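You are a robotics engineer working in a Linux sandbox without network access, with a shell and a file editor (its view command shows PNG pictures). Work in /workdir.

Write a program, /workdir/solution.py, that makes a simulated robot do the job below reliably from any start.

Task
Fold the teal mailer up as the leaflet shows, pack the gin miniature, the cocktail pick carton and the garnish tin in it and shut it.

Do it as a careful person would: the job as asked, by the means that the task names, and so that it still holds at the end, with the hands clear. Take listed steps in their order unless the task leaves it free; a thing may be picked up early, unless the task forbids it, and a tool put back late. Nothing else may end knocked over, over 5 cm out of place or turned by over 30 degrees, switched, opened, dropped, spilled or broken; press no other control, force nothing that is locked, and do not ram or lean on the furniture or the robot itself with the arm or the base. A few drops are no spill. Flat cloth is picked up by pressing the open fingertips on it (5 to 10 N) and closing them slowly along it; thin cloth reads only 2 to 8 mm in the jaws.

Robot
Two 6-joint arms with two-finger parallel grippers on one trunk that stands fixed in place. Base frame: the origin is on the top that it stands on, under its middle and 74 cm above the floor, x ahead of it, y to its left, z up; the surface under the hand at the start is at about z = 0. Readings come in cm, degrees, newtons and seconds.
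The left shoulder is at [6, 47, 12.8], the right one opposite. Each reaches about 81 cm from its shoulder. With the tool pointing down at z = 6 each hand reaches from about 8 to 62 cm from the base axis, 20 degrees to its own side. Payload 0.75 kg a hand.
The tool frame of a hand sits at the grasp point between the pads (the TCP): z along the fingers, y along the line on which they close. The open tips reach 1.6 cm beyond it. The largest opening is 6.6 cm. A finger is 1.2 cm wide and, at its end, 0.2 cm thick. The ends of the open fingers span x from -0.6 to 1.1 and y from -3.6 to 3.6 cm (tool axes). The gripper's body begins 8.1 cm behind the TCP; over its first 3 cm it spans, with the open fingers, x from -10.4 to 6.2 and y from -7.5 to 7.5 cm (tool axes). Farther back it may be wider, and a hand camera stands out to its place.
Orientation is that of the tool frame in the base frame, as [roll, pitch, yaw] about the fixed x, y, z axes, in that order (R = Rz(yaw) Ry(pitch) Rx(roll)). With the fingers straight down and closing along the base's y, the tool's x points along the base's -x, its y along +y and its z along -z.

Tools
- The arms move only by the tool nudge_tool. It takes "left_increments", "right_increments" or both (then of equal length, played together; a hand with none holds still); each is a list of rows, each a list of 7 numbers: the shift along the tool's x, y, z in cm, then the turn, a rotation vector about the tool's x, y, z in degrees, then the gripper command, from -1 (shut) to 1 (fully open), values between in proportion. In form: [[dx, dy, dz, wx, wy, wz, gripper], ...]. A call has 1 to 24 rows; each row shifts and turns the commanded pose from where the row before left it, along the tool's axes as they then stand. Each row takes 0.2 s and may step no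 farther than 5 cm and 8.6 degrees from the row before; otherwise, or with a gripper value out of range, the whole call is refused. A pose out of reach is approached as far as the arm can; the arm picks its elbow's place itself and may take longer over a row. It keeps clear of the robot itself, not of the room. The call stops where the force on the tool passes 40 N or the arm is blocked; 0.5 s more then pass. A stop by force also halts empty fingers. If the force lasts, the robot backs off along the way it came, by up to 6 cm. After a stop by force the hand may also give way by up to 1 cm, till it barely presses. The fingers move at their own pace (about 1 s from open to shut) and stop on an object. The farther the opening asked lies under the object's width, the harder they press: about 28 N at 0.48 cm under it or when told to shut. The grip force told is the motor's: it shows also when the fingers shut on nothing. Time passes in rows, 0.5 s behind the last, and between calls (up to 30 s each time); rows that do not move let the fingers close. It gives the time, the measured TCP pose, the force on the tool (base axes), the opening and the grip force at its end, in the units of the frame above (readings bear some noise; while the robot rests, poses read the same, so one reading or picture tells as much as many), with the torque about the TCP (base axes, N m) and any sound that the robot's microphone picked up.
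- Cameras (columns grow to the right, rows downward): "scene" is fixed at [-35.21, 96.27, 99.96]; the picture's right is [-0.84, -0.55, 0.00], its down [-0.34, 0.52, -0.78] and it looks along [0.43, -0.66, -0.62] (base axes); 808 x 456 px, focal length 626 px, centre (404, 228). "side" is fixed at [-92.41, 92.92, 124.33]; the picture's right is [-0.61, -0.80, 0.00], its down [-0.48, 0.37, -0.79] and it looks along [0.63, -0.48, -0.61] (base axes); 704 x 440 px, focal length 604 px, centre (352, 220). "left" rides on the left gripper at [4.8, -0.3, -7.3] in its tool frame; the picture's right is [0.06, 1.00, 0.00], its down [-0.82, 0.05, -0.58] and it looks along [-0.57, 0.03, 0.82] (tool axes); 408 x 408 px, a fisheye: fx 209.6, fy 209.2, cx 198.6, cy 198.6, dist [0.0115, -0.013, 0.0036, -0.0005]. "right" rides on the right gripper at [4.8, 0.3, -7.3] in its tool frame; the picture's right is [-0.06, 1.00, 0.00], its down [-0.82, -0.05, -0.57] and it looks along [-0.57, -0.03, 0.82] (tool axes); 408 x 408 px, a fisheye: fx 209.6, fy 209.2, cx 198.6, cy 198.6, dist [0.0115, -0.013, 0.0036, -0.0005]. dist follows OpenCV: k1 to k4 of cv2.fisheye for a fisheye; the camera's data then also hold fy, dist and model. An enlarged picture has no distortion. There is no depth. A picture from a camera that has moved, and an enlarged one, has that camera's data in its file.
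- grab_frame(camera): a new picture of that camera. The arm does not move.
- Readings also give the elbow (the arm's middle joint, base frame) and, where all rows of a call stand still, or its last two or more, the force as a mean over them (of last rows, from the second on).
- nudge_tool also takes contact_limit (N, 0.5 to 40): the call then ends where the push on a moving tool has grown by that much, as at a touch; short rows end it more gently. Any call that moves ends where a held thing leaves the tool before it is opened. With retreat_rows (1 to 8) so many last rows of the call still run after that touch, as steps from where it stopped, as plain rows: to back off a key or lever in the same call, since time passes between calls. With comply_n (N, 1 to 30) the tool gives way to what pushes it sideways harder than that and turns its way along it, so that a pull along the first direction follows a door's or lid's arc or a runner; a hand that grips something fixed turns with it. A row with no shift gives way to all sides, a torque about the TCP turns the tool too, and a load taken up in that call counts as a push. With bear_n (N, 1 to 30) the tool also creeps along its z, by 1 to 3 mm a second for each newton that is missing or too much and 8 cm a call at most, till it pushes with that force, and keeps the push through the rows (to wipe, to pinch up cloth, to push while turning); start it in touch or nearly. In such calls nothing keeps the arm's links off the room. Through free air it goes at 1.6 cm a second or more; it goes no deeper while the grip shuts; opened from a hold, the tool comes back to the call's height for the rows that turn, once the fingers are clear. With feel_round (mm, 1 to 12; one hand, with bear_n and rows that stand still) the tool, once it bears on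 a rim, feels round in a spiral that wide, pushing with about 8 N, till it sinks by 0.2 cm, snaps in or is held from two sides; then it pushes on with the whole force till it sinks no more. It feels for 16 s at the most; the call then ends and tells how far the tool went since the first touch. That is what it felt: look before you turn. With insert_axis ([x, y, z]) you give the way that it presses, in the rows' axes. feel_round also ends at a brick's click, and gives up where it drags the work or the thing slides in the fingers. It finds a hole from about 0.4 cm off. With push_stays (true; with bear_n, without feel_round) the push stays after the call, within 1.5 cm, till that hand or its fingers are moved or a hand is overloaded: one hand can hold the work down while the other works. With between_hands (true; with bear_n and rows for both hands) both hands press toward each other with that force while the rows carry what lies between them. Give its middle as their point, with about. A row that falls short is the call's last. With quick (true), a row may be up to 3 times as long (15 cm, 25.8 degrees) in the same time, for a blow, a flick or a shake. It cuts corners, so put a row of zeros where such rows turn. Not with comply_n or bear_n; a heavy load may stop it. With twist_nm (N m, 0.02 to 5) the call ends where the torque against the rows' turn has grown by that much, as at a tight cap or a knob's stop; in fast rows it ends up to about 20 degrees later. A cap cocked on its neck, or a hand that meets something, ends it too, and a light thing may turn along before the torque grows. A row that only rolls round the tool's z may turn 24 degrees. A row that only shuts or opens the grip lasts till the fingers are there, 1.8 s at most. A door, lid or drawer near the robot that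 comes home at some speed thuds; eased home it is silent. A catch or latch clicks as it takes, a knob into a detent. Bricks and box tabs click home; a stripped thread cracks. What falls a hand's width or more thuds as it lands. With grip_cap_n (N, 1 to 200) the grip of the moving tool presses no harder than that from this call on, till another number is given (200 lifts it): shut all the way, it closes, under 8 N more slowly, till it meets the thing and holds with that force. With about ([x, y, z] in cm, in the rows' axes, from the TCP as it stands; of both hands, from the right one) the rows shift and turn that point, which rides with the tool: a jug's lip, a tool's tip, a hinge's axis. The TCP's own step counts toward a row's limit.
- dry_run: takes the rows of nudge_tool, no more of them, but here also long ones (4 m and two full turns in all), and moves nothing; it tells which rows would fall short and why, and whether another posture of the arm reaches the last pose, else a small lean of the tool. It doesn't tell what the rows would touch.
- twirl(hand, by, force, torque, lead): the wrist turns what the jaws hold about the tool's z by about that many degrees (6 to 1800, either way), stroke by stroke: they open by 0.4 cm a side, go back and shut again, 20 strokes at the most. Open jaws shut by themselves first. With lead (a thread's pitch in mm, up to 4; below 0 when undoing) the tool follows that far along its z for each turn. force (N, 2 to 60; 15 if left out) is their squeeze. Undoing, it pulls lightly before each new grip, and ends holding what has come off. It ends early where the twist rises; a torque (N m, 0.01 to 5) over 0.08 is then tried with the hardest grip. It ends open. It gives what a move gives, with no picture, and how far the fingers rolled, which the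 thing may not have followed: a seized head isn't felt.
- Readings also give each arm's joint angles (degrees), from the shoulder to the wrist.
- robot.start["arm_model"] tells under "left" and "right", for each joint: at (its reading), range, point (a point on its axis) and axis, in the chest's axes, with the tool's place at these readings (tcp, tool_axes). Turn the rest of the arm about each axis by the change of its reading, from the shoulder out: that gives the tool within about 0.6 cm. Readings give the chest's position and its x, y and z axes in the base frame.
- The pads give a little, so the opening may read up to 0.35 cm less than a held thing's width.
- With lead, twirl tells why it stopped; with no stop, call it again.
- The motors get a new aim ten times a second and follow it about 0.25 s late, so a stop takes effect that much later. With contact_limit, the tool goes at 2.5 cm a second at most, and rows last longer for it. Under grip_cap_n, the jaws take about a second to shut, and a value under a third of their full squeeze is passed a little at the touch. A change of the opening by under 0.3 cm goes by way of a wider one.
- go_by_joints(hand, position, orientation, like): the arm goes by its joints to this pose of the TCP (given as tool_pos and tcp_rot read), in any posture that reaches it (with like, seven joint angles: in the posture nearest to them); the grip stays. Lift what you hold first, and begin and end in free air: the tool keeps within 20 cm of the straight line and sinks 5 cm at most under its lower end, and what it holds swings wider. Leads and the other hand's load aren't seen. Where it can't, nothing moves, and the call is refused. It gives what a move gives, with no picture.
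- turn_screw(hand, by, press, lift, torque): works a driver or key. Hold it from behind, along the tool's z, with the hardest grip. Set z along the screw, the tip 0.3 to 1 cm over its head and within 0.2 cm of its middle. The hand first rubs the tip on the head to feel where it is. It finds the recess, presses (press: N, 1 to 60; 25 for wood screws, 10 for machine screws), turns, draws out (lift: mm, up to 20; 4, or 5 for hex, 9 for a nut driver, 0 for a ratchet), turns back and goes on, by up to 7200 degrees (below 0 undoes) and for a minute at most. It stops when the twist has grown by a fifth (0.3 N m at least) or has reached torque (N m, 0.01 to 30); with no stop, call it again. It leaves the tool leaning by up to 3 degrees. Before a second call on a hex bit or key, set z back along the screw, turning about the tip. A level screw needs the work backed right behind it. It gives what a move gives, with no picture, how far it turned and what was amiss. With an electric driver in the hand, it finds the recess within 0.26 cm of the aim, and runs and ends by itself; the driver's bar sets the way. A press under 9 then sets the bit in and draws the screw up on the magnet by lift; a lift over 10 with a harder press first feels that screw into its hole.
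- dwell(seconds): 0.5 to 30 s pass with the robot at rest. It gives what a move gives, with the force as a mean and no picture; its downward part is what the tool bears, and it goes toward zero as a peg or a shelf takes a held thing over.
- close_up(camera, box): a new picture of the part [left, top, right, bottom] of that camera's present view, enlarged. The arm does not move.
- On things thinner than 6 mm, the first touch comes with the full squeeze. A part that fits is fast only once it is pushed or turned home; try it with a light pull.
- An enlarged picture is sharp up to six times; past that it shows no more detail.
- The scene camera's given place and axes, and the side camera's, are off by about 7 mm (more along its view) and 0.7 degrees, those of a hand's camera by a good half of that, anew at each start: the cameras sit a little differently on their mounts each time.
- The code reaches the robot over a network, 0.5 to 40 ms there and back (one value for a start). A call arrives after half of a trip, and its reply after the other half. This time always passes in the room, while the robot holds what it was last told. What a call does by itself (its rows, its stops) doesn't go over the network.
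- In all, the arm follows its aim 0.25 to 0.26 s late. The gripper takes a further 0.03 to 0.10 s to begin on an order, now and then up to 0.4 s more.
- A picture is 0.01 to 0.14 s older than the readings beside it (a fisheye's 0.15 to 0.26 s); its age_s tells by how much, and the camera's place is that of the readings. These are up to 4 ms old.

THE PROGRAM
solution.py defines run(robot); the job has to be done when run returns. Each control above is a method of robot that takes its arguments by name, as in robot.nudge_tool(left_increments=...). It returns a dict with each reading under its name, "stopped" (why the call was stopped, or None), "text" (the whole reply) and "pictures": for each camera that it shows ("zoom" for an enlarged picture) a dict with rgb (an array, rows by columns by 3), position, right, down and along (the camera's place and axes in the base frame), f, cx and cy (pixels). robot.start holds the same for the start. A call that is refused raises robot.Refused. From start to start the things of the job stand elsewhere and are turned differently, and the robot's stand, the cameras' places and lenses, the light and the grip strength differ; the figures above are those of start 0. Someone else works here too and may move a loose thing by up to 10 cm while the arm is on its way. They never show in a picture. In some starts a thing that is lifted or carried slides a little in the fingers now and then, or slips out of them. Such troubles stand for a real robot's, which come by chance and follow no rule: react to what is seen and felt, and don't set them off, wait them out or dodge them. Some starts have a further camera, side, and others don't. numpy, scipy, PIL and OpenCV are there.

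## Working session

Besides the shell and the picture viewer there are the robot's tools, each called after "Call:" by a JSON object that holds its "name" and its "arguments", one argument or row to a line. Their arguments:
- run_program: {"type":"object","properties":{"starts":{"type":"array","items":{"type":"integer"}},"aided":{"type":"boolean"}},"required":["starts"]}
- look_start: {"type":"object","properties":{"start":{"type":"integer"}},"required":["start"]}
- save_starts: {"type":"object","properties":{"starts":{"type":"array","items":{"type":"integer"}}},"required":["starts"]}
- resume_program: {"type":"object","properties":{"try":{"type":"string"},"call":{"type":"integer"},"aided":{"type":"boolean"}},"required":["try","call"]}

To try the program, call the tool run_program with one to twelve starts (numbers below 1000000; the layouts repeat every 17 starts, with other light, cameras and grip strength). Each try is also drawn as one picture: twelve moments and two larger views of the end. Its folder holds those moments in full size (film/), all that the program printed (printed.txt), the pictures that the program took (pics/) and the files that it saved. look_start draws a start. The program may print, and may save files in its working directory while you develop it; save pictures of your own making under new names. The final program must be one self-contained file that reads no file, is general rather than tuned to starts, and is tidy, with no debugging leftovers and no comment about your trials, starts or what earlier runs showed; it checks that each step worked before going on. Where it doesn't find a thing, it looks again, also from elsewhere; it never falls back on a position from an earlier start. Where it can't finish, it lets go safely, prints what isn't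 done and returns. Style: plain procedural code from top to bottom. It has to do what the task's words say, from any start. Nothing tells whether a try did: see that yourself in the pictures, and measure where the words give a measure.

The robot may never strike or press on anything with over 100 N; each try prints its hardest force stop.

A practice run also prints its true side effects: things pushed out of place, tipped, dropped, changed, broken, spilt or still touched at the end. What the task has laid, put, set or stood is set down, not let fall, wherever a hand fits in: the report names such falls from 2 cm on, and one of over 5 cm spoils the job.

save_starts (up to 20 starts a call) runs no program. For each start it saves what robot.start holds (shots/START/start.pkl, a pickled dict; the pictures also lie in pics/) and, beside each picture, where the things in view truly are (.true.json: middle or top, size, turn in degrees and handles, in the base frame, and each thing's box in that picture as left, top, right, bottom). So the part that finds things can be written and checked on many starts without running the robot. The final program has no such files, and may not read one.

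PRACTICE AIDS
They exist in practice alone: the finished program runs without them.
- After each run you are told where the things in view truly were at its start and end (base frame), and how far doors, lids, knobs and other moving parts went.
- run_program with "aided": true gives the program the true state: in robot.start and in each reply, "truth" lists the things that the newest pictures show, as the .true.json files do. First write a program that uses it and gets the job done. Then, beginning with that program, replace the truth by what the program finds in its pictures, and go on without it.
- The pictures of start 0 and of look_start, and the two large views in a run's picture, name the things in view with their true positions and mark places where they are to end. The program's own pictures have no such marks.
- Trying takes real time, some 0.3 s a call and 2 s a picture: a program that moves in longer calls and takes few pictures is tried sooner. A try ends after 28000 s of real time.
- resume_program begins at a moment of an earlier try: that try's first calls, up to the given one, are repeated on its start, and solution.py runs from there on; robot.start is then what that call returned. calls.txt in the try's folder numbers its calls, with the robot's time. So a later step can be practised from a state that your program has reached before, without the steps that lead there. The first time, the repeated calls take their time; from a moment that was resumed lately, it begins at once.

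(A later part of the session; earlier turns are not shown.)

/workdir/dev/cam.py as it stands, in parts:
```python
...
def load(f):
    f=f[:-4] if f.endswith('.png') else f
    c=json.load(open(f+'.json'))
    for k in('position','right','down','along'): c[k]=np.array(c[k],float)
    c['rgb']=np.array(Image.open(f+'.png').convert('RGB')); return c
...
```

View /workdir/pics/m.png

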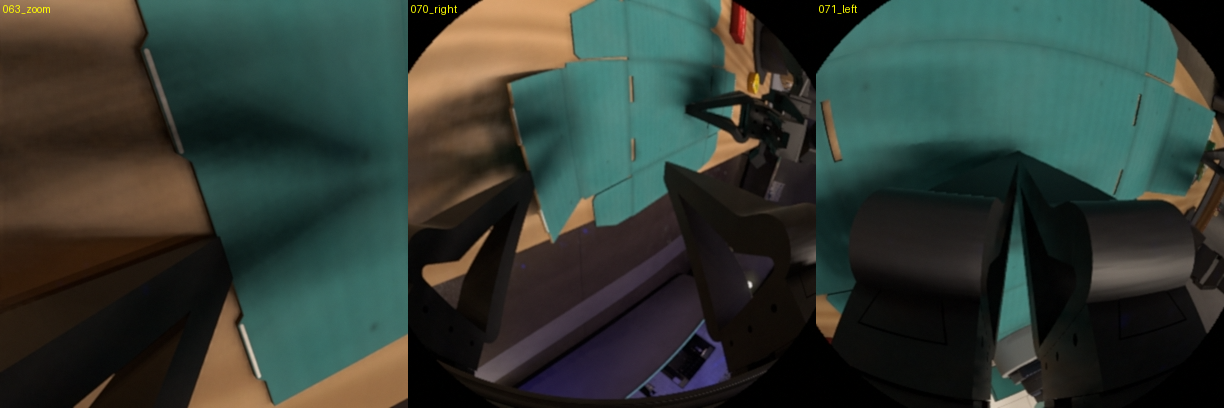

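```bash
cd /workdir && ls && ls src dev runs && wc -l src/*.py && cat src/a_base.py
```

```text
__pycache__
dev
pics
runs
shots
solution.py
src
start0
dev:
L.py
_e.py
cal.pkl
cal0.py
cam.py
cmd0.py
e2.py
e3.py
e4.py
e5.py
e6.py
fit1.py
fit2.py
fit3.py
kin.py
last.sh
lib.py
mk.py
mk.sh
mock.py
mont.py
res.py

runs:
002_start1
003_start15
004_start3
005_start3
006_start3
007_start4
007_start5
007_start7
008_start4
008_start5
009_start4
009_start5
010_start5

src:
a_base.py
b_cam.py
c_move.py
dbg.py
  150 src/a_base.py
  199 src/b_cam.py
  150 src/c_move.py
   51 src/dbg.py
  550 total
import warnings

import cv2
import numpy as np
from scipy import ndimage as ndi
from scipy.optimize import least_squares
from scipy.spatial.transform import Rotation

warnings.filterwarnings("ignore", message="Gimbal lock")

HANDS = ("left", "right")
SIDE = {"left": 1, "right": -1}
X, Y, Z = np.eye(3)


class GiveUp(Exception):
    """The job cannot be carried on."""


class S:
    """What the program knows at the moment."""


def A(*a):
    return np.array(a, float)


def unit(v):
    v = np.asarray(v, float)
    return v / np.linalg.norm(v)


def sin(a):
    return np.sin(np.radians(a))


def cos(a):
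    return np.cos(np.radians(a))


def wrap(a):
    return (a + 180) % 360 - 180


def rv(v):
    """Rotation matrix of a rotation vector in degrees."""
    a = np.sqrt(v[0] ** 2 + v[1] ** 2 + v[2] ** 2)
    if a < 1e-12:
        return np.eye(3)
    K = np.array([[0, -v[2], v[1]], [v[2], 0, -v[0]], [-v[1], v[0], 0]]) / a
    return np.eye(3) + sin(a) * K + (1 - cos(a)) * K @ K


def vec(R):
    return Rotation.from_matrix(R).as_rotvec(degrees=True)


def Rz(a):
    return rv(Z * a)


def tool(z, y):
    """Tool orientation with the fingers along z, closing as nearly as can be along y."""
    z = unit(z)
    y = unit(np.asarray(y, float) - z * (z @ np.asarray(y, float)))
    return np.stack([np.cross(y, z), y, z], 1)


DOWN = tool(-Z, Y)

# ---------------------------------------------------------------- the arms

UPPER_ARM = A(5.955, 0, 30)
FOREARM = 30.0
WRIST_TO_TCP = 20.0
JOINT_RANGE = np.array([[-175, 175], [-104, 70], [2, 178], [-175, 175], [-105, 126], [-175, 175]], float)
TIP = A(0.35, 0, 1.6)


def shoulder(h):
    return A(6, 47 * SIDE[h], 12.8)


def chain(h, q):
    """Points on the joints' axes, the axes, and the TCP pose."""
    s = shoulder(h)
    R1 = rv(Z * q[0])
    e = s + R1 @ rv(Y * q[1]) @ UPPER_ARM
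    R3 = R1 @ rv(Y * (q[1] + q[2] - 90))
    w = e + R3[:, 0] * FOREARM
    R4 = R3 @ rv(X * q[3])
    R6 = R4 @ rv(Y * q[4]) @ rv(X * q[5])
    R = np.stack([-R6[:, 2], R6[:, 1], R6[:, 0]], 1)
    axes = np.array([Z, R1[:, 1], R1[:, 1], R3[:, 0], R4[:, 1], R6[:, 0]])
    return np.array([s, s, e, e, w, w]), axes, w + R6[:, 0] * WRIST_TO_TCP, R


def fk(h, q):
    return chain(h, q)[2:]


def ik(h, p, R, like=None):
    """Joint angles for a TCP pose, nearest to like; None where it is out of reach."""
    w = np.asarray(p) - WRIST_TO_TCP * R[:, 2] - shoulder(h)
    d, upper = np.linalg.norm(w), np.linalg.norm(UPPER_ARM)
    if d > upper + FOREARM - 0.05 or d < 5:
        return None
    rise = np.degrees(np.arcsin(w[2] / d))
    a = np.degrees(np.arccos((upper ** 2 + d * d - FOREARM ** 2) / (2 * upper * d)))
    b = np.degrees(np.arccos((FOREARM ** 2 + d * d - upper ** 2) / (2 * FOREARM * d)))
    q0 = np.degrees(np.arctan2(w[1], w[0]))
    q1 = 90 - rise - a - np.degrees(np.arctan2(UPPER_ARM[0], UPPER_ARM[2]))
    q2 = b - rise + 90 - q1
    W = (Rz(q0) @ rv(Y * (q1 + q2 - 90))).T @ np.stack([R[:, 2], R[:, 1], -R[:, 0]], 1)
    q3, q4, q5 = np.degrees([np.arctan2(W[1, 0], -W[2, 0]), np.arccos(np.clip(W[0, 0], -1, 1)),
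                             np.arctan2(W[0, 1], W[0, 2])])
    both = [A(q0, q1, q2, q3, q4, q5), A(q0, q1, q2, wrap(q3 + 180), -q4, wrap(q5 + 180))]
    if like is None:
        return both[0]
    return min(both, key=lambda q: np.abs(q - like)[3:].sum())


def margin(q):
    return -99 if q is None else min((q - JOINT_RANGE[:, 0]).min(), (JOINT_RANGE[:, 1] - q).min())


def weight_torque(h, q):
    """About the torque that the arm's weight puts on each joint, N m."""
    P, axes, p, R = chain(h, q)
    links = [(0.79, 1, P[1] + (P[2] - P[1]) * 0.68), (0.32, 2, P[2] + (P[4] - P[2]) * 0.35),
             (0.41, 3, P[2] + (P[4] - P[2]) * 0.84), (0.115, 4, P[4] + R[:, 2] * 4.7),
             (0.68, 5, P[4] + R @ A(-2.2, 0, 10.5))]
    return np.array([sum(np.cross(c - P[j], -Z * 0.0981 * m) @ axes[j] for m, k, c in links if k >= j)
                     for j in range(6)])


def read_pose(h):
    return A(*S.r[h + "_tool_pos"]), Rotation.from_euler("xyz", S.r[h + "_tcp_rot"], degrees=True).as_matrix()


def read_joints(h):
    q, m = S.r[h + "_joint angles"], -SIDE[h]
    q = A(m * q[0], q[1], q[3], m * q[4], q[5], m * q[6])
    fine = ik(h, *read_pose(h), q)
    return fine if fine is not None and np.abs(fine - q).max() < 1 else q


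def pose(h):
    """Where the TCP truly is."""
    return fk(h, read_joints(h) + S.offset[h])
```

```bash
cd /workdir && cat src/b_cam.py src/c_move.py src/dbg.py
```

```text
# ---------------------------------------------------------------- cameras

def camera_pose(c):
    u, _, v = np.linalg.svd(np.stack([c["right"], c["down"], c["along"]], 1))
    return np.array(c["position"], float), u @ v


def project(c, at, P):
    """Pixels of points for the camera c standing at the pose at."""
    d = (np.asarray(P, float) - at[0]) @ at[1]
    x, y, z = d[..., 0], d[..., 1], d[..., 2]
    if "dist" in c:
        r = np.hypot(x, y) + 1e-9
        t, k = np.arctan2(r, z), c["dist"]
        s = t * (1 + k[0] * t ** 2 + k[1] * t ** 4 + k[2] * t ** 6 + k[3] * t ** 8) / r
    else:
        s = 1 / np.maximum(z, 1e-3)
    return np.stack([c["cx"] + c["f"] * x * s, c["cy"] + c.get("fy", c["f"]) * y * s], -1)


def rays(c, at, px):
    px = np.asarray(px, float)
    x, y = (px[..., 0] - c["cx"]) / c["f"], (px[..., 1] - c["cy"]) / c.get("fy", c["f"])
    if "dist" not in c:
        return np.stack([x, y, np.ones_like(x)], -1) @ at[1].T
    r = np.hypot(x, y) + 1e-9
    t, k = r, c["dist"]
    for _ in range(6):
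        t = r / (1 + k[0] * t ** 2 + k[1] * t ** 4 + k[2] * t ** 6 + k[3] * t ** 8)
    return np.stack([x / r * np.sin(t), y / r * np.sin(t), np.cos(t)], -1) @ at[1].T


def sample(image, px):
    return ndi.map_coordinates(image, [px[..., 1] - 0.5, px[..., 0] - 0.5], order=1, cval=0)


def hand_camera(h, q, offset=None, mount=None):
    offset = S.offset[h] if offset is None else offset
    mount = S.mount[h] if mount is None else mount
    p, R = fk(h, q + offset)
    return p + R @ mount[0], R @ mount[1]


def snap(camera):
    """A new picture, with the camera's corrected pose under "at"."""
    c = dict(call("grab_frame", camera=camera)["pictures"][camera])
    if camera in HANDS:
        c["hand"], c["q"] = camera, read_joints(camera)
        c["at"] = hand_camera(camera, c["q"])
    else:
        c["at"] = S.fixed.get(camera, camera_pose(c))
    return c


# ---------------------------------------------------------------- the flat blank
# Mailer frame: origin under the middle of the floor panel, u to the right, v toward the lid, z up.

HALF_OUTLINE = [(0, -9.65), (0.45, -9.75), (0.85, -10.05), (1.07, -10.7), (8.33, -10.7), (8.33, -10.52),
                (10.75, -10.4), (13.27, -9.0), (13.27, -5.97), (12.87, -5.55), (12.87, -5.42), (13.98, -5.42),
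                (13.98, -5.15), (19.67, -4.82), (19.67, 4.82), (13.98, 5.15), (13.98, 5.42), (12.87, 5.42),
                (12.87, 5.55), (13.27, 5.97), (13.27, 9), (10.75, 10.4), (8.33, 10.52), (8.33, 10.75),
                (7.76, 10.75), (7.76, 10.97), (8.3, 11.05), (9, 11.35), (10, 12.1), (11, 13.25), (11.7, 14.3),
                (12.3, 15.35), (12.3, 19.1), (7.76, 20.7), (7.76, 21.2), (7.3, 21.2), (7.3, 23.9), (7.2, 24.6),
                (6.7, 25.4), (5.9, 25.9), (5.1, 26.07)]
OUTLINE = np.array(HALF_OUTLINE + [(-u, v) for u, v in HALF_OUTLINE[:0:-1]])


def edge_samples(polygon, step=0.4):
    """Points along a counter-clockwise polygon, with its outward normals."""
    P, N = [], []
    for a, b in zip(polygon, np.roll(polygon, -1, 0)):
        length = np.linalg.norm(b - a)
        if length < 0.7:
            continue
        t = (b - a) / length
        for s in np.linspace(0.25, length - 0.25, max(1, int(length / step))):
            P.append([*(a + t * s), 0.12])
            N.append([t[1], -t[0], 0])
    return np.array(P), np.array(N)


EDGE, EDGE_NORMAL = edge_samples(OUTLINE)


def teal_score(c):
    """Above zero on the teal card, below zero on the wood, about zero on what is black or grey."""
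    if "teal" not in c:
        rgb = c["rgb"].astype(np.float32)
        c["teal"] = rgb[..., 1] - rgb[..., 0]
    return c["teal"]


def find_edges(c, at, P, N, T, reach):
    """Where the card's edge against the wood lies near each point P (outward normal N, tangent T)."""
    px = project(c, at, P)
    t = project(c, at, P + 0.05 * T) - px
    m = np.stack([t[:, 1], -t[:, 0]], 1) / (np.linalg.norm(t, axis=1)[:, None] + 1e-9)
    m *= np.sign((m * (project(c, at, P + 0.05 * N) - px)).sum(1))[:, None]
    s = np.arange(-reach - 2, reach + 2.01, 0.5)
    v = sample(teal_score(c), px[:, None] + s[None, :, None] * m[:, None])
    fits = (v[:, :-8] > 18) & (v[:, 8:] < -12)
    drop = np.where(fits, (v[:, 3:-5] - v[:, 5:-3]) * (1 - 0.3 * np.abs(s[4:-4]) / reach), -1)
    k, i = drop.argmax(1), np.arange(len(P))
    w = v[i[:, None], k[:, None] + np.arange(9)]
    inside = np.clip((w - w[:, -1:]) / (w[:, :1] - w[:, -1:] + 1e-9), 0, 1)
    return drop[i, k] > 0, px + (s[k] + (inside.sum(1) - 0.5) * 0.5)[:, None] * m, m


def blank_edges(c, at, box, reach):
    M = Rz(box[2])
    N = EDGE_NORMAL @ M.T
    good, px, m = find_edges(c, at, A(*box[:2], 0) + EDGE @ M.T, N, np.cross(N, Z), reach)
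    return EDGE[good], px[good], m[good]


def edge_errors(c, at, box, found):
    P, px, m = found
    return ((project(c, at, A(*box[:2], 0) + P @ Rz(box[2]).T) - px) * m).sum(1)


def align_camera(c, box, first=24):
    """The camera pose from which the blank at box looks as in the picture, and the edges found."""
    at, found = c["at"], None
    for reach in [r for r in (24, 18, 12, 8, 5) if r <= first] + [3, 3]:
        found = blank_edges(c, at, box, reach)
        if len(found[0]) < 30:
            return None

        def moved(x):
            return at[0] + x[:3], rv(x[3:]) @ at[1]

        at = moved(least_squares(lambda x: np.r_[edge_errors(c, moved(x), box, found), x[:3] * reach ** 2 / 300],
                                 np.zeros(6), loss="cauchy", f_scale=max(0.5, reach / 6)).x)
    errors = np.abs(edge_errors(c, at, box, found))
    if np.mean(errors < 0.8) < 0.75:
        return None
    return at, tuple(a[errors < 1] for a in found)


# ---------------------------------------------------------------- self-calibration

TIP_CORNERS = np.array([[0.87, -3.3, 1.6], [-0.16, -3.3, 1.6], [0.87, 3.32, 1.6], [-0.16, 3.32, 1.6]])


def fingertip_corners(views):
    """Pixels of the four corners of the open fingertips, from several pictures of one hand camera."""
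    image = np.percentile([c["rgb"].max(2) for c in views], 80, axis=0)
    corners = []
    for s, x0, x1 in ((-1, 70, 190), (1, 205, 325)):
        w = ndi.zoom(image[120:225, x0:x1], 4, order=1, grid_mode=True, mode="nearest")
        dark, bright = np.percentile(w, [8, 70])
        mask = ndi.binary_fill_holes(w < dark + 0.58 * (bright - dark)).astype(np.uint8)
        P = (max(cv2.findContours(mask, cv2.RETR_EXTERNAL, cv2.CHAIN_APPROX_NONE)[0], key=len)[:, 0] + 0.5) / 4
        P = P + [x0, 120]
        a, b = P[np.argmax(P @ [-0.6 * s, -1])], P[np.argmax(P @ [-s, 0.03])]
        from_a, from_b = np.linalg.norm(P - a, axis=1), np.linalg.norm(P - b, axis=1)
        lines = []
        for part in ((from_a > 3) & (from_a < 22) & ((P[:, 0] - a[0]) * s > 2),
                     (P[:, 1] > a[1] + 2.5) & (P[:, 1] < b[1] - 2.5) & (np.abs(P[:, 0] - b[0]) < 6),
                     (P[:, 1] > b[1] + 3) & (from_b < 22) & (np.abs(P[:, 0] - b[0]) < 12)):
            if part.sum() < 12:
                return None
            middle = P[part].mean(0)
            normal = np.linalg.svd(P[part] - middle)[2][1]
            lines.append((normal, normal @ middle))
        for i in (0, 1):
            corners.append(np.linalg.lstsq(np.array([lines[i][0], lines[i + 1][0]]),
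                                           A(lines[i][1], lines[i + 1][1]), rcond=None)[0])
    return np.array(corners)


def calibrate(views):
    """Fit the joints' offsets, the hand cameras' mounts and the blank's place to pictures of the flat blank."""
    tips = {h: fingertip_corners([c for c in views if c["hand"] == h]) for h in HANDS}

    def unpack(x):
        offset = {h: x[12 * i:12 * i + 6] for i, h in enumerate(HANDS)}
        mount = {h: (S.given_mount[h][0] + x[12 * i + 6:12 * i + 9], rv(x[12 * i + 9:12 * i + 12]) @ S.given_mount[h][1])
                 for i, h in enumerate(HANDS)}
        return offset, mount, S.box + x[24:]

    def errors(x):
        offset, mount, box = unpack(x)
        out = [edge_errors(c, hand_camera(c["hand"], c["q"], offset[c["hand"]], mount[c["hand"]]), box, c["found"])
               for c in views]
        for h in HANDS:
            if tips[h] is not None:
                lens = next(c for c in views if c["hand"] == h)
                out.append(4 * (project(lens, mount[h], TIP_CORNERS) - tips[h]).ravel())
        return np.concatenate(out)

    spread = np.r_[np.tile([0.7, 0.7, 0.7, 3, 3, 3, 0.5, 0.5, 0.5, 0.3, 0.3, 0.3], 2), 5, 5, 10]
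    x = least_squares(lambda x: np.r_[errors(x), x / spread], np.zeros(27), loss="soft_l1", f_scale=3).x
    x = least_squares(lambda x: np.r_[errors(x), x / spread], x, loss="cauchy", f_scale=1).x
    error = np.median(np.abs(errors(x)))
    S.offset, S.mount, S.box = unpack(x)
    return error


# ---------------------------------------------------------------- moving

def call(name, **arguments):
    reply = getattr(S.robot, name)(**arguments)
    S.r = {**S.r, **reply}
    return reply


def begin(robot):
    S.robot, S.r, S.fixed = robot, dict(robot.start), {}
    S.offset = {h: np.zeros(6) for h in HANDS}
    S.sent = {h: read_pose(h) for h in HANDS}
    S.aim = {h: (*read_pose(h), 1.0) for h in HANDS}
    S.bias = {h: np.zeros(6) for h in HANDS}
    S.given_mount = {}
    for h in HANDS:
        (p, R), at = read_pose(h), camera_pose(robot.start["pictures"][h])
        S.given_mount[h] = (R.T @ (at[0] - p), R.T @ at[1])
    S.mount = dict(S.given_mount)


def joint_lag(h, q):
    """How far each joint stays behind its command for its friction, degrees."""
    return A(0.15, 0.42, 0.45, 0.16, 0.23, 0.18) + A(0, 0.105, 0, 0, 0.1, 0) * np.abs(weight_torque(h, q))


def line(a, b, step=3.0, turn=7.0, rows=1):
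    """Waypoints (place, orientation, grip) from a to b."""
    w, d = vec(a[1].T @ b[1]), b[0] - a[0]
    n = int(max(rows, np.ceil(np.linalg.norm(d) / step - 1e-6), np.ceil(np.linalg.norm(w) / turn - 1e-6)))
    return [(a[0] + d * i / n, a[1] @ rv(w * i / n), b[2]) for i in range(1, n + 1)]


def route(h, stops, step=3.0, turn=7.0):
    """Waypoints from the hand's present aim through the stops; None in a stop keeps what was."""
    out, a = [], S.aim[h]
    for b in stops:
        b = tuple(old if new is None else new for old, new in zip(a, b))
        out += line(a, b, step, turn)
        a = b
    return out


def commands(h, waypoints):
    """The poses to send so that the true tool follows the waypoints despite offsets and friction."""
    q = read_joints(h)
    sent = ik(h, *S.sent[h], q)
    lead = np.zeros(6) if sent is None else sent - q - S.bias[h]
    out = []
    for p, R, g in waypoints:
        want = ik(h, p, R, q + S.offset[h])
        if want is None:
            raise GiveUp("a pose is out of the %s arm's reach" % h)
        want = want - S.offset[h]
        lag = joint_lag(h, want)
        moves = np.abs(want - q) > 0.06
        lead = np.where(moves, np.sign(want - q) * lag, np.clip(lead, -0.7 * lag, 0.7 * lag))
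        q = np.where(moves, want, q)
        out.append((*fk(h, q + lead + S.bias[h]), g))
    return out


def play(paths, pressing=(), **options):
    """Run waypoints for one hand or both together. Returns why it was stopped, or None."""
    n = max(len(p) for p in paths.values())
    paths = {h: p + [p[-1]] * (n - len(p)) for h, p in paths.items()}
    while n:
        wanted = {h: commands(h, p[:24]) for h, p in paths.items()}
        rows, last, done = {h: [] for h in paths}, {h: (*S.sent[h], None) for h in paths}, 0
        for i in range(min(n, 24)):
            k = max(len(line(last[h], wanted[h][i], 4.9, 8.5)) for h in paths)
            if done and len(rows[next(iter(rows))]) + k > 24:
                break
            for h in paths:
                for b in line(last[h], wanted[h][i], 4.9, 8.5, k):
                    a = last[h]
                    rows[h].append([*map(float, a[1].T @ (b[0] - a[0])), *map(float, vec(a[1].T @ b[1])), float(b[2])])
                    last[h] = b
            done += 1
        reply = call("nudge_tool", **{h + "_increments": rows[h] for h in paths}, **options)
        for h in paths:
            S.sent[h], S.aim[h] = last[h][:2], paths[h][done - 1]
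        if reply["stopped"]:
            for h in paths:
                S.sent[h], S.aim[h] = read_pose(h), (*pose(h), S.aim[h][2])
            return reply["stopped"]
        for h in paths:
            if h not in pressing:
                q = read_joints(h) + S.offset[h]
                short = ik(h, *S.aim[h][:2], q) - q
                S.bias[h] = np.clip(S.bias[h] + 0.5 * np.clip(short, -0.6, 0.6), -0.8, 0.8)
        paths, n = {h: p[done:] for h, p in paths.items()}, n - done
    return None


def go(h, p=None, R=None, g=None, step=3.0, turn=7.0, press=False, **options):
    return play({h: route(h, [(p, R, g)], step, turn)}, (h,) if press else (), **options)


def settle(*hands, within=0.12, tries=2):
    """Take out what is left of the difference between the hands and their aims."""
    for _ in range(tries):
        off = [h for h in hands if np.linalg.norm(pose(h)[0] - S.aim[h][0]) > within]
        if off:
            play({h: [S.aim[h]] for h in off})


def swing(h, p, R, g=None):
    """Go to a pose through free air, along a straight line in joint angles."""
    return play({h: swing_route(h, p, R, g)})


def swing_route(h, p, R, g=None, start=None):
    start = start or S.aim[h]
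    a = ik(h, start[0], start[1], read_joints(h))
    b = ik(h, p, R)
    if a is None or b is None:
        raise GiveUp("a pose is out of the %s arm's reach" % h)
    fine = [fk(h, a + (b - a) * s) for s in np.linspace(0, 1, 21)]
    n = max(max(np.linalg.norm(u[0] - v[0]) / 3.6, np.linalg.norm(vec(u[1].T @ v[1])) / 7) for u, v in zip(fine, fine[1:]))
    n = max(1, int(np.ceil(20 * n)))
    return [(*fk(h, a + (b - a) * i / n), start[2] if g is None else g) for i in range(1, n + 1)]


def at_box(u, v, z):
    return A(*S.box[:2], 0) + Rz(S.box[2]) @ A(u, v, z)


def in_box(p):
    return Rz(S.box[2]).T @ (p - A(*S.box[:2], 0))


def gap_to_grip(gap):
    return float(np.clip(gap / 3.3 - 1, -1, 1))


def lean(d, e, sx=1):
    """Box-frame orientation: fingers toward the level direction d, e degrees below the level,
    one finger above the other; sx chooses which of the two."""
    d = unit(A(d[0], d[1], 0))
    z, x = d * cos(e) - Z * sin(e), sx * np.cross(Z, d)
    return np.stack([x, np.cross(z, x), z], 1)


def tip_at(p, R, gap=0.0, finger=0):
    """The waypoint that has a fingertip (finger -1 or 1, or 0 for the middle) at p; p and R in the box frame."""
    R = Rz(S.box[2]) @ R
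    return at_box(*p) - R @ (TIP + Y * finger * gap / 2), R, gap_to_grip(gap)


# ---------------- dev helpers
import pickle, time
np.set_printoptions(precision=2, suppress=True, linewidth=200)
SHORT={'front wall':'F','back wall':'B','lid':'L','tuck flap':'T'}
for _a in('left','right'):
    for _b,_c in(('front ear','fe'),('back ear','be'),('outer wall','o'),('wall top','t'),('inner wall','i'),('lid wing','w')): SHORT[_a+' '+_b]=_a[0]+_c
_call=call
STATES={}
def state(): return pickle.dumps({k:v for k,v in vars(S).items() if not k.startswith('__') and k not in('robot','r','views')})
def call(name,**k):
    STATES[getattr(S,'n',0)]=state()
    r=_call(name,**k); S.n=getattr(S,'n',0)+1
    if r.get('stopped'): print('  STOP',S.n,r['stopped'][:200])
    if 'sound' in r.get('text',''): print('  ',S.n,[l for l in r['text'].split('\n') if 'sound' in l])
    return r
def truth(): return {t['name'].replace('teal mailer ',''):t for t in S.r.get('truth',[]) or []}
def tbox():
    t=truth()['teal mailer']; return A(*t['centre'][:2],t['yaw'])
def angles(all=False):
    T=truth()
    s=' '.join(f'{SHORT[n]}={T[n]["now"]:.0f}' for n in SHORT if n in T and (all or abs(T[n]['now'])>0.6))
    m=T.get('teal mailer')
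    return s+(f' M{m["centre"]}y{m["yaw"]:.0f}t{m["tilt"]}' if m else '')
def show(tag,hs=()):
    s=f'{tag} #{S.n} t={S.r["clock"]:.0f}'
    for h in hs:
        p,R=pose(h); s+=f' |{h[0]} {in_box(p+R@TIP)} e{Rz(S.box[2]).T@(p-S.aim[h][0])} F{np.round(Rz(S.box[2]).T@S.r[h+"_ft_force"]).astype(int)} g{S.r[h+"_finger_gap"]:.1f}'
    print(s,angles())
def zoom(cam,P,half):
    c=S.lens[cam]; x,y=project(c,camera_pose(c),P); s=c['f']*half/np.linalg.norm(P-c['position'])
    hh,w=c['shape'][:2]
    return call('close_up',camera=cam,box=[max(0,int(x-s)),max(0,int(y-s)),min(w,int(x+s)),min(hh,int(y+s))])
def dump():
    STATES[S.n]=state(); pickle.dump(STATES,open('states.pkl','wb'))
def dev_begin(robot):
    begin(robot); S.n=0
    S.lens={k:{**{a:b for a,b in c.items() if a!='rgb'},'shape':c['rgb'].shape} for k,c in robot.start['pictures'].items()}
def dev_resume(robot,blob):
    import base64,zlib
    for k,v in pickle.loads(zlib.decompress(base64.b64decode(blob))).items(): setattr(S,k,v)
    S.robot=robot; S.r=dict(robot.start)
def run(robot):
    try:
        if BLOB: dev_resume(robot,BLOB)
        else: dev_begin(robot)
        main()
    except Exception:
        import traceback; print(traceback.format_exc()[-900:])
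    dump()
```

```bash
cd /workdir && cat dev/mk.py dev/mock.py dev/cal0.py dev/e6.py dev/last.sh dev/mont.py
```

```text
#!/usr/bin/env python3
import sys,glob,pickle,base64,zlib,py_compile
src=''.join(open(f).read() for f in sorted(glob.glob('/workdir/src/?_*.py')))+open('/workdir/src/dbg.py').read()
open('/workdir/dev/L.py','w').write(src)
blob=None
if len(sys.argv)>2:
    St=pickle.load(open(f'/workdir/runs/{sys.argv[2]}/states.pkl','rb')); n=int(sys.argv[3]) if len(sys.argv)>3 else max(St)
    blob=base64.b64encode(zlib.compress(St[n])).decode(); print('resume at',n)
open('/workdir/solution.py','w').write(src+f'BLOB={blob!r}\n'+open(sys.argv[1]).read())
py_compile.compile('/workdir/solution.py',doraise=True)
#!/usr/bin/env python3
"""kinematic-only check of solution.py: reach, joint limits, row limits"""
import sys,pickle,json,glob,runpy,os,numpy as np
from scipy.spatial.transform import Rotation as Rot
G=runpy.run_path('/workdir/solution.py'); G=G['run'].__globals__
st=int(sys.argv[1]); s=pickle.load(open(f'/workdir/shots/{st}/start.pkl','rb'))
T={}
for f in glob.glob(f'/workdir/shots/{st}/pics/*.true.json'):
    for t in json.load(open(f))['things']: T[t['name']]=t
s['truth']=list(T.values())
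class Mock:
    class Refused(Exception): pass
    def __init__(m):
        m.start=s; m.t=0; m.n=0; m.p={}; m.q={}; m.g={h:1 for h in G['HANDS']}; m.worst={}
        sent=None
        if G.get('BLOB'):
            import base64,zlib; d=pickle.loads(zlib.decompress(base64.b64decode(G['BLOB']))); sent=d['sent']; m.n=d['n']
        for h in G['HANDS']:
            m.p[h]=sent[h] if sent else (np.array(s[h+'_tool_pos']),Rot.from_euler('xyz',s[h+'_tcp_rot'],degrees=True).as_matrix()); m.q[h]=G['ik'](h,*m.p[h])
        m.start={**s,**m.reply(),'pictures':s['pictures']}
    def reply(m):
        r={'stopped':None,'text':'','clock':m.t,'truth':s['truth'],'pictures':{}}
        for h in m.p:
            q=m.q[h];k=-G['SIDE'][h]
            r.update({h+'_tool_pos':list(m.p[h][0]),h+'_tcp_rot':list(Rot.from_matrix(m.p[h][1]).as_euler('xyz',degrees=True)),h+'_joint angles':[k*q[0],q[1],0,q[2],k*q[3],q[4],k*q[5]],h+'_ft_force':[0,0,0],h+'_moment':[0,0,0],h+'_finger_gap':3.3*(m.g[h]+1),h+'_grasp_force':0})
        return r
    def nudge_tool(m,**k):
        m.n+=1; n=0; bad={}
        for h in m.p:
            rows=k.get(h+'_increments') or []; n=max(n,len(rows)); assert len(rows)<=24
            for r in rows:
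                assert np.linalg.norm(r[:3])<=5 and np.linalg.norm(r[3:6])<=8.6 and abs(r[6])<=1,r
                p,R=m.p[h]; m.p[h]=(p+R@r[:3],R@G['rv'](np.array(r[3:6]))); q=G['ik'](h,*m.p[h],m.q[h]); m.g[h]=r[6]
                if q is None: bad[h]='REACH'; continue
                if G['margin'](q)<3 or abs(q[4])<10 or np.abs(q-m.q[h]).max()>25: bad[h]=('LIMIT/SING',q.round())
                m.q[h]=q
        if bad: print('   !!',m.n,bad)
        m.t+=.5+.2*n; return m.reply()
    def dwell(m,seconds): m.n+=1; m.t+=seconds; return m.reply()
    def grab_frame(m,camera): m.n+=1; r=m.reply(); r['pictures']={camera:s['pictures'][camera]}; return r
    def close_up(m,camera,box): m.n+=1; return {'stopped':None,'text':'','pictures':{'zoom':s['pictures']['scene']}}
G['calibrate']=lambda v:0; G['align_camera']=lambda *a,**k:None; G['MOCK']=True
if len(sys.argv)<3: G['show']=lambda *a,**k:None
os.makedirs('/tmp/mock',exist_ok=True); os.chdir('/tmp/mock'); m=Mock(); G['run'](m); print('mock ok t=',round(m.t),'calls',m.n)
def cal_views():
    views=[]
    play({h:swing_route(h,A(30,35*SIDE[h],22),DOWN) for h in HANDS})
    for h in HANDS:
        p=at_box(0,2,13); d=unit((p-shoulder(h))*[1,1,0]); t=np.cross(Z,d)
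        for dr,tilt,az,roll in((-6,0,0,0),(-8,35,90,70),(-2,35,0,30),(-8,35,270,-70),(-12,25,180,-20)):
            R=rv((t*cos(az)+d*sin(az))*-tilt)@tool(-Z,Rz(roll)@t)
            swing(h,p+d*dr,R); go(h)
            c=snap(h); f=align_camera(c,S.box)
            if f: c['found']=f[1]; views.append(c)
            print(h[0],None if not f else len(f[1][0]),end='; ')
        swing(h,A(30,35*SIDE[h],22),DOWN)
    t=time.time(); print(calibrate(views),S.offset,S.box,[S.mount[h][0] for h in HANDS],time.time()-t)
def main():
    S.bias={h:np.zeros(6) for h in HANDS}
    call('grab_frame',camera='scene')
    Rl=lean((-1,0),65,1)
    swing('left',*tip_at((1,0,4),Rl)); go('left',*tip_at((1,0,.5),Rl)); settle('left'); show('l',['left'])
    go('left',*tip_at((1,0,-.7),Rl),press=True); show('l',['left'])
    R=lean((1,0),50,1); f=-1
    def T(u,z): return tip_at((u,0,z),R,6.6,f)
    def sh(tag):
        p,Rr=pose('right'); show(tag+str(in_box(p+Rr@(TIP+Y*f*3.3))),['right'])
    swing('right',*T(-21,4)); go('right',*T(-21,1)); settle('right'); sh('a')
    for z in(.4,.1,-.1,-.2): go('right',*T(-21,z),press=True); sh(f'dn{z}')
    for u in(-20,-19.6,-19.3,-19.0): go('right',*T(u,-.1),press=True); sh(f'in{u}')
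    c=S.r; call('close_up',camera='right',box=[60,110,200,220])
    for u,z in((-19,.2),(-19,.5),(-18.9,1),(-18.7,2),(-18.3,3)): go('right',*T(u,z),step=.25,press=True); sh(f'up{z}')
    call('grab_frame',camera='right')
    call('grab_frame',camera='left')
    show('end',HANDS)
#!/bin/bash
# last.sh cols scale n [pattern]
cd /workdir; d=$(ls -d runs/* | tail -1); python3 dev/mont.py $1 $2 $(ls $d/pics/*${4}.png | tail -$3); echo $d
import sys,glob
from PIL import Image, ImageDraw
def mont(fs,out,cols=2,scale=1.0,crop=None):
    ims=[Image.open(f).convert('RGB') for f in fs]
    if crop: ims=[im.crop(crop) for im in ims]
    ims=[im.resize((int(im.width*scale),int(im.height*scale)),Image.LANCZOS) for im in ims]
    w=max(i.width for i in ims);h=max(i.height for i in ims)
    W=Image.new('RGB',(w*cols,h*((len(ims)+cols-1)//cols)))
    for j,im in enumerate(ims):
        ImageDraw.Draw(im).text((3,3),fs[j].split('/')[-1][:-4],fill=(255,255,0))
        W.paste(im,((j%cols)*w,(j//cols)*h))
    W.save(out)
if __name__=='__main__':
    mont(sys.argv[3:],'/workdir/pics/m.png',int(sys.argv[1]),float(sys.argv[2]))
```

```bash
cd /workdir && ls start0/pics runs/010_start5 runs/010_start5/pics && python3 -c "
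import json
d=json.load(open('shots/5/pics/000_scene.true.json'))
for t in d['things']: print(t)
print({k:v for k,v in d.items() if k!='things'})
"
```

```text
runs/010_start5:
calls.txt
film
film.png
pics
printed.txt
solution.py
states.pkl

runs/010_start5/pics:
042_scene.json
042_scene.png
063_zoom.json
063_zoom.png
070_right.json
070_right.png
071_left.json
071_left.png

start0/pics:
000_left.json
000_left.png
000_right.json
000_right.png
000_scene.json
000_scene.png
000_side.json
000_side.png
{'name': 'teal mailer', 'centre': [26.4, 5.8, 0.1], 'size': [17.1, 10.7, 0.2], 'yaw': 99.0, 'tilt': 0, 'foot_top_z': [0.0, 0.2], 'box': [375, 232, 438, 280]}
{'name': 'gin miniature', 'centre': [28.0, -26.6, 1.0], 'size': [4.6, 9.1, 2.0], 'yaw': 42.0, 'tilt': 0, 'foot_top_z': [0.0, 2.0], 'box': [341, 168, 369, 185]}
{'name': 'teal mailer inside', 'top': [26.0, 5.7, 0.2], 'size': [13.2, 8.1], 'yaw': 99.0}
{'name': 'cocktail pick carton', 'centre': [8.3, 22.2, 0.9], 'size': [9.0, 4.0, 1.7], 'yaw': -11.0, 'tilt': 0, 'foot_top_z': [0.0, 1.7], 'box': [476, 276, 512, 295]}
{'name': 'garnish tin', 'centre': [18.1, 36.9, 0.9], 'size': [5.4, 5.4, 1.8], 'yaw': -39.0, 'tilt': 0, 'foot_top_z': [0.0, 1.8], 'box': [479, 332, 500, 354]}
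{'name': 'teal mailer left outer wall', 'centre': [28.1, -5.4, 0.1], 'moves': 'turns', 'axis': [-0.99, -0.15, 0.0], 'pivot': [27.7, -2.7, 0.1], 'now': -0.0, 'shut_open': [90.0, 0.0], 'box': [365, 220, 406, 249]}
{'name': 'teal mailer left front ear', 'centre': [35.8, -3.6, 0.1], 'handles': [[35.7, -5.4, 0.1]], 'moves': 'turns', 'axis': [-0.99, -0.15, 0.0], 'pivot': [35.7, -1.2, 0.1], 'now': -0.0, 'shut_open': [90.0, 0.0], 'box': [356, 238, 375, 258]}
{'name': 'teal mailer left wall top', 'centre': [28.5, -8.3, 0.1], 'moves': 'turns', 'axis': [-0.99, -0.15, 0.0], 'pivot': [28.5, -8.0, 0.1], 'now': 0.0, 'shut_open': [90.0, 0.0], 'box': [365, 219, 394, 235]}
{'name': 'teal mailer front wall', 'centre': [34.4, 7.0, 0.1], 'moves': 'turns', 'axis': [0.15, -0.99, 0.0], 'pivot': [31.7, 6.6, 0.1], 'now': 0.0, 'shut_open': [90.0, 0.0], 'box': [359, 250, 406, 303]}
{'name': 'teal mailer left back ear', 'centre': [20.2, -5.9, 0.1], 'handles': [[20.9, -7.7, 0.1]], 'moves': 'turns', 'axis': [-0.99, -0.15, 0.0], 'pivot': [19.7, -3.6, 0.1], 'now': 0.0, 'shut_open': [90.0, 0.0], 'box': [399, 215, 422, 232]}
{'name': 'teal mailer left inner wall', 'centre': [29.0, -11.1, 0.1], 'handles': [[29.2, -13.0, 0.1]], 'moves': 'turns', 'axis': [-0.99, -0.15, 0.0], 'pivot': [28.6, -8.5, 0.1], 'now': 0.0, 'shut_open': [90.0, 0.0], 'box': [356, 207, 393, 234]}
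{'name': 'teal mailer back wall', 'centre': [18.5, 4.6, 0.1], 'moves': 'turns', 'axis': [-0.15, 0.99, 0.0], 'pivot': [21.1, 5.0, 0.1], 'now': -0.0, 'shut_open': [90.0, 0.0], 'box': [407, 224, 438, 244]}
{'name': 'teal mailer right outer wall', 'centre': [24.8, 17.0, 0.1], 'moves': 'turns', 'axis': [0.99, 0.15, 0.0], 'pivot': [25.2, 14.3, 0.1], 'now': -0.0, 'shut_open': [90.0, 0.0], 'box': [424, 280, 453, 303]}
{'name': 'teal mailer right front ear', 'centre': [32.7, 17.5, 0.1], 'handles': [[32.0, 19.3, 0.1]], 'moves': 'turns', 'axis': [0.99, 0.15, 0.0], 'pivot': [33.2, 15.3, 0.1], 'now': -0.0, 'shut_open': [90.0, 0.0], 'box': [393, 295, 417, 314]}
{'name': 'teal mailer left lid wing', 'centre': [11.9, -6.2, 0.1], 'handles': [[11.1, -8.2, 0.1]], 'moves': 'turns', 'axis': [-0.99, -0.15, 0.0], 'pivot': [11.9, -4.2, 0.1], 'now': 0.0, 'shut_open': [90.0, 0.0], 'box': [423, 202, 451, 225]}
{'name': 'teal mailer right inner wall', 'centre': [23.9, 22.7, 0.1], 'handles': [[23.6, 24.6, 0.1]], 'moves': 'turns', 'axis': [0.99, 0.15, 0.0], 'pivot': [24.3, 20.1, 0.1], 'now': 0.0, 'shut_open': [90.0, 0.0], 'box': [430, 292, 464, 324]}
{'time_s': 0.0}
```

View /workdir/start0/pics/000_scene.png

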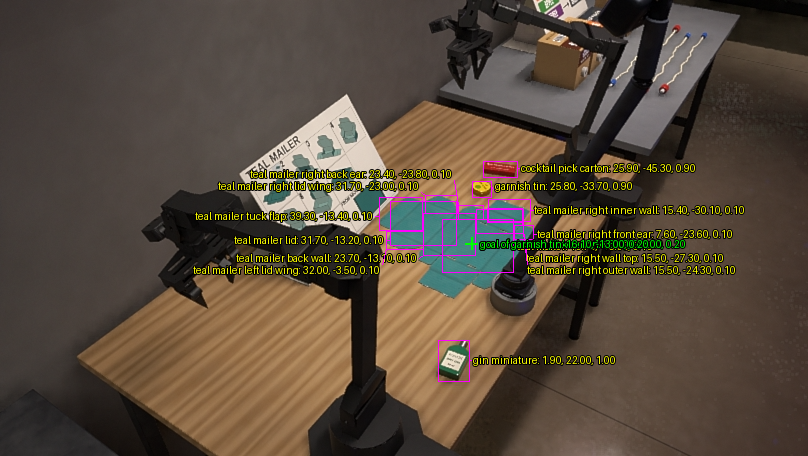

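```bash
cd /workdir && ls pics; ls runs/002_start1/pics runs/003_start15/pics; python3 dev/mont.py 2 1 runs/010_start5/pics/070_right.png runs/010_start5/pics/071_left.png; cat runs/010_start5/printed.txt | tail -20
```

```text
blank.png
leaf.png
m.png
m0.png
m1.png
m2.png
rect15.npy
runs/002_start1/pics:
000_left.json
000_left.png
000_right.json
000_right.png
000_scene.json
000_scene.png
000_side.json
000_side.png
001_zoom.json
001_zoom.png
002_zoom.json
002_zoom.png
003_zoom.json
003_zoom.png
004_zoom.json
004_zoom.png
005_zoom.json
005_zoom.png
006_zoom.json
006_zoom.png
007_zoom.json
007_zoom.png
008_zoom.json
008_zoom.png
009_zoom.json
009_zoom.png

runs/003_start15/pics:
000_left.json
000_left.png
000_right.json
000_right.png
000_scene.json
000_scene.png
000_side.json
000_side.png
005_zoom.json
005_zoom.png
006_zoom.json
006_zoom.png
007_zoom.json
007_zoom.png
008_zoom.json
008_zoom.png
009_zoom.json
009_zoom.png
010_zoom.json
010_zoom.png
011_zoom.json
011_zoom.png
012_zoom.json
012_zoom.png
013_zoom.json
013_zoom.png
016_zoom.json
016_zoom.png
018_zoom.json
018_zoom.png
020_zoom.json
020_zoom.png
023_zoom.json
023_zoom.png
026_zoom.json
026_zoom.png
l #39 t=57 |l [ 0.97 -0.01  0.51] e[-0.04 -0.01  0.01] F[ 0  0 -4] g0.0  M[26.4, 5.8, 0.1]y99t0
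l #40 t=58 |l [ 0.62 -0.24  0.16] e[-0.35 -0.23  0.84] F[ 3  1 18] g0.0  M[26.5, 5.7, 0.1]y99t0
a[-20.94   0.07   0.95] #43 t=62 |r [-18.42   0.06   3.07] e[ 0.05  0.05 -0.05] F[-1  0  3] g6.6  M[26.5, 5.7, 0.1]y99t0
dn0.4[-20.97   0.07   0.39] #44 t=63 |r [-18.45   0.08   2.51] e[ 0.02  0.08 -0.01] F[0 1 3] g6.6  M[26.5, 5.7, 0.1]y99t0
dn0.1[-20.97  -0.03   0.23] #45 t=64 |r [-18.44  -0.03   2.35] e[ 0.03 -0.02  0.13] F[-4  5  3] g6.6  M[26.5, 5.7, 0.1]y99t0
dn-0.1[-20.87  -0.17   0.19] #46 t=64 |r [-18.35  -0.17   2.33] e[ 0.11 -0.15  0.3 ] F[-2  2  2] g6.6  M[26.5, 5.7, 0.1]y99t0
dn-0.2[-20.93  -0.12   0.04] #47 t=65 |r [-18.41  -0.1    2.18] e[ 0.05 -0.09  0.25] F[ 2 -2  4] g6.5  M[26.5, 5.7, 0.1]y99t0
in-20[-20.24  -0.2    0.09] #48 t=66 |r [-17.71  -0.2    2.22] e[-0.24 -0.18  0.2 ] F[-13   6  11] g6.6  M[26.5, 5.7, 0.1]y99t0
in-19.6[-19.89  -0.34   0.06] #49 t=67 |r [-17.37  -0.33   2.18] e[-0.3  -0.31  0.17] F[-11   6   5] g6.6  M[26.5, 5.7, 0.1]y99t0
in-19.3[-19.85  -0.46   0.07] #50 t=67 |r [-17.32  -0.45   2.19] e[-0.54 -0.43  0.17] F[-17   6   9] g6.6  M[26.5, 5.7, 0.1]y99t0
in-19.0[-19.8   -0.56   0.08] #51 t=68 |r [-17.27  -0.58   2.19] e[-0.79 -0.56  0.17] F[-22   7  10] g6.6  M[26.6, 5.7, 0.1]y99t0
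up0.2[-19.79  -0.57   0.09] #53 t=69 |r [-17.24  -0.57   2.19] e[-0.76 -0.55 -0.12] F[-10  -6  -3] g6.6  M[26.6, 5.7, 0.1]y99t0
up0.5[-19.8   -0.33   0.12] #54 t=70 |r [-17.24  -0.35   2.2 ] e[-0.75 -0.33 -0.4 ] F[-11   0  -6] g6.6  M[26.6, 5.7, 0.1]y99t0
up1[-19.74  -0.34   0.68] #55 t=71 |r [-17.18  -0.36   2.77] e[-0.8  -0.34 -0.33] F[-12  -1  -4] g6.6 lt=3 li=4 M[26.6, 5.7, 0.1]y99t0
up2[-19.45  -0.37   1.86] #56 t=73 |r [-16.89  -0.4    3.95] e[-0.71 -0.38 -0.16] F[-15   4  -1] g6.6 lt=8 li=12 M[26.6, 5.8, 0.1]y99t0
up3[-18.67  -0.38   3.31] #57 t=74 |r [-16.14  -0.39   5.43] e[-0.37 -0.36  0.31] F[-10   4   2] g6.6 lt=11 li=26 M[26.6, 5.8, 0.1]y99t0
end #59 t=74 |l [ 0.67 -0.29  0.13] e[-0.29 -0.26  0.81] F[ 5  1 16] g0.0 |r [-16.14  -0.39   5.43] e[-0.37 -0.36  0.31] F[-10   4   2] g6.6 lt=11 li=26 M[26.6, 5.8, 0.1]y99t0
```

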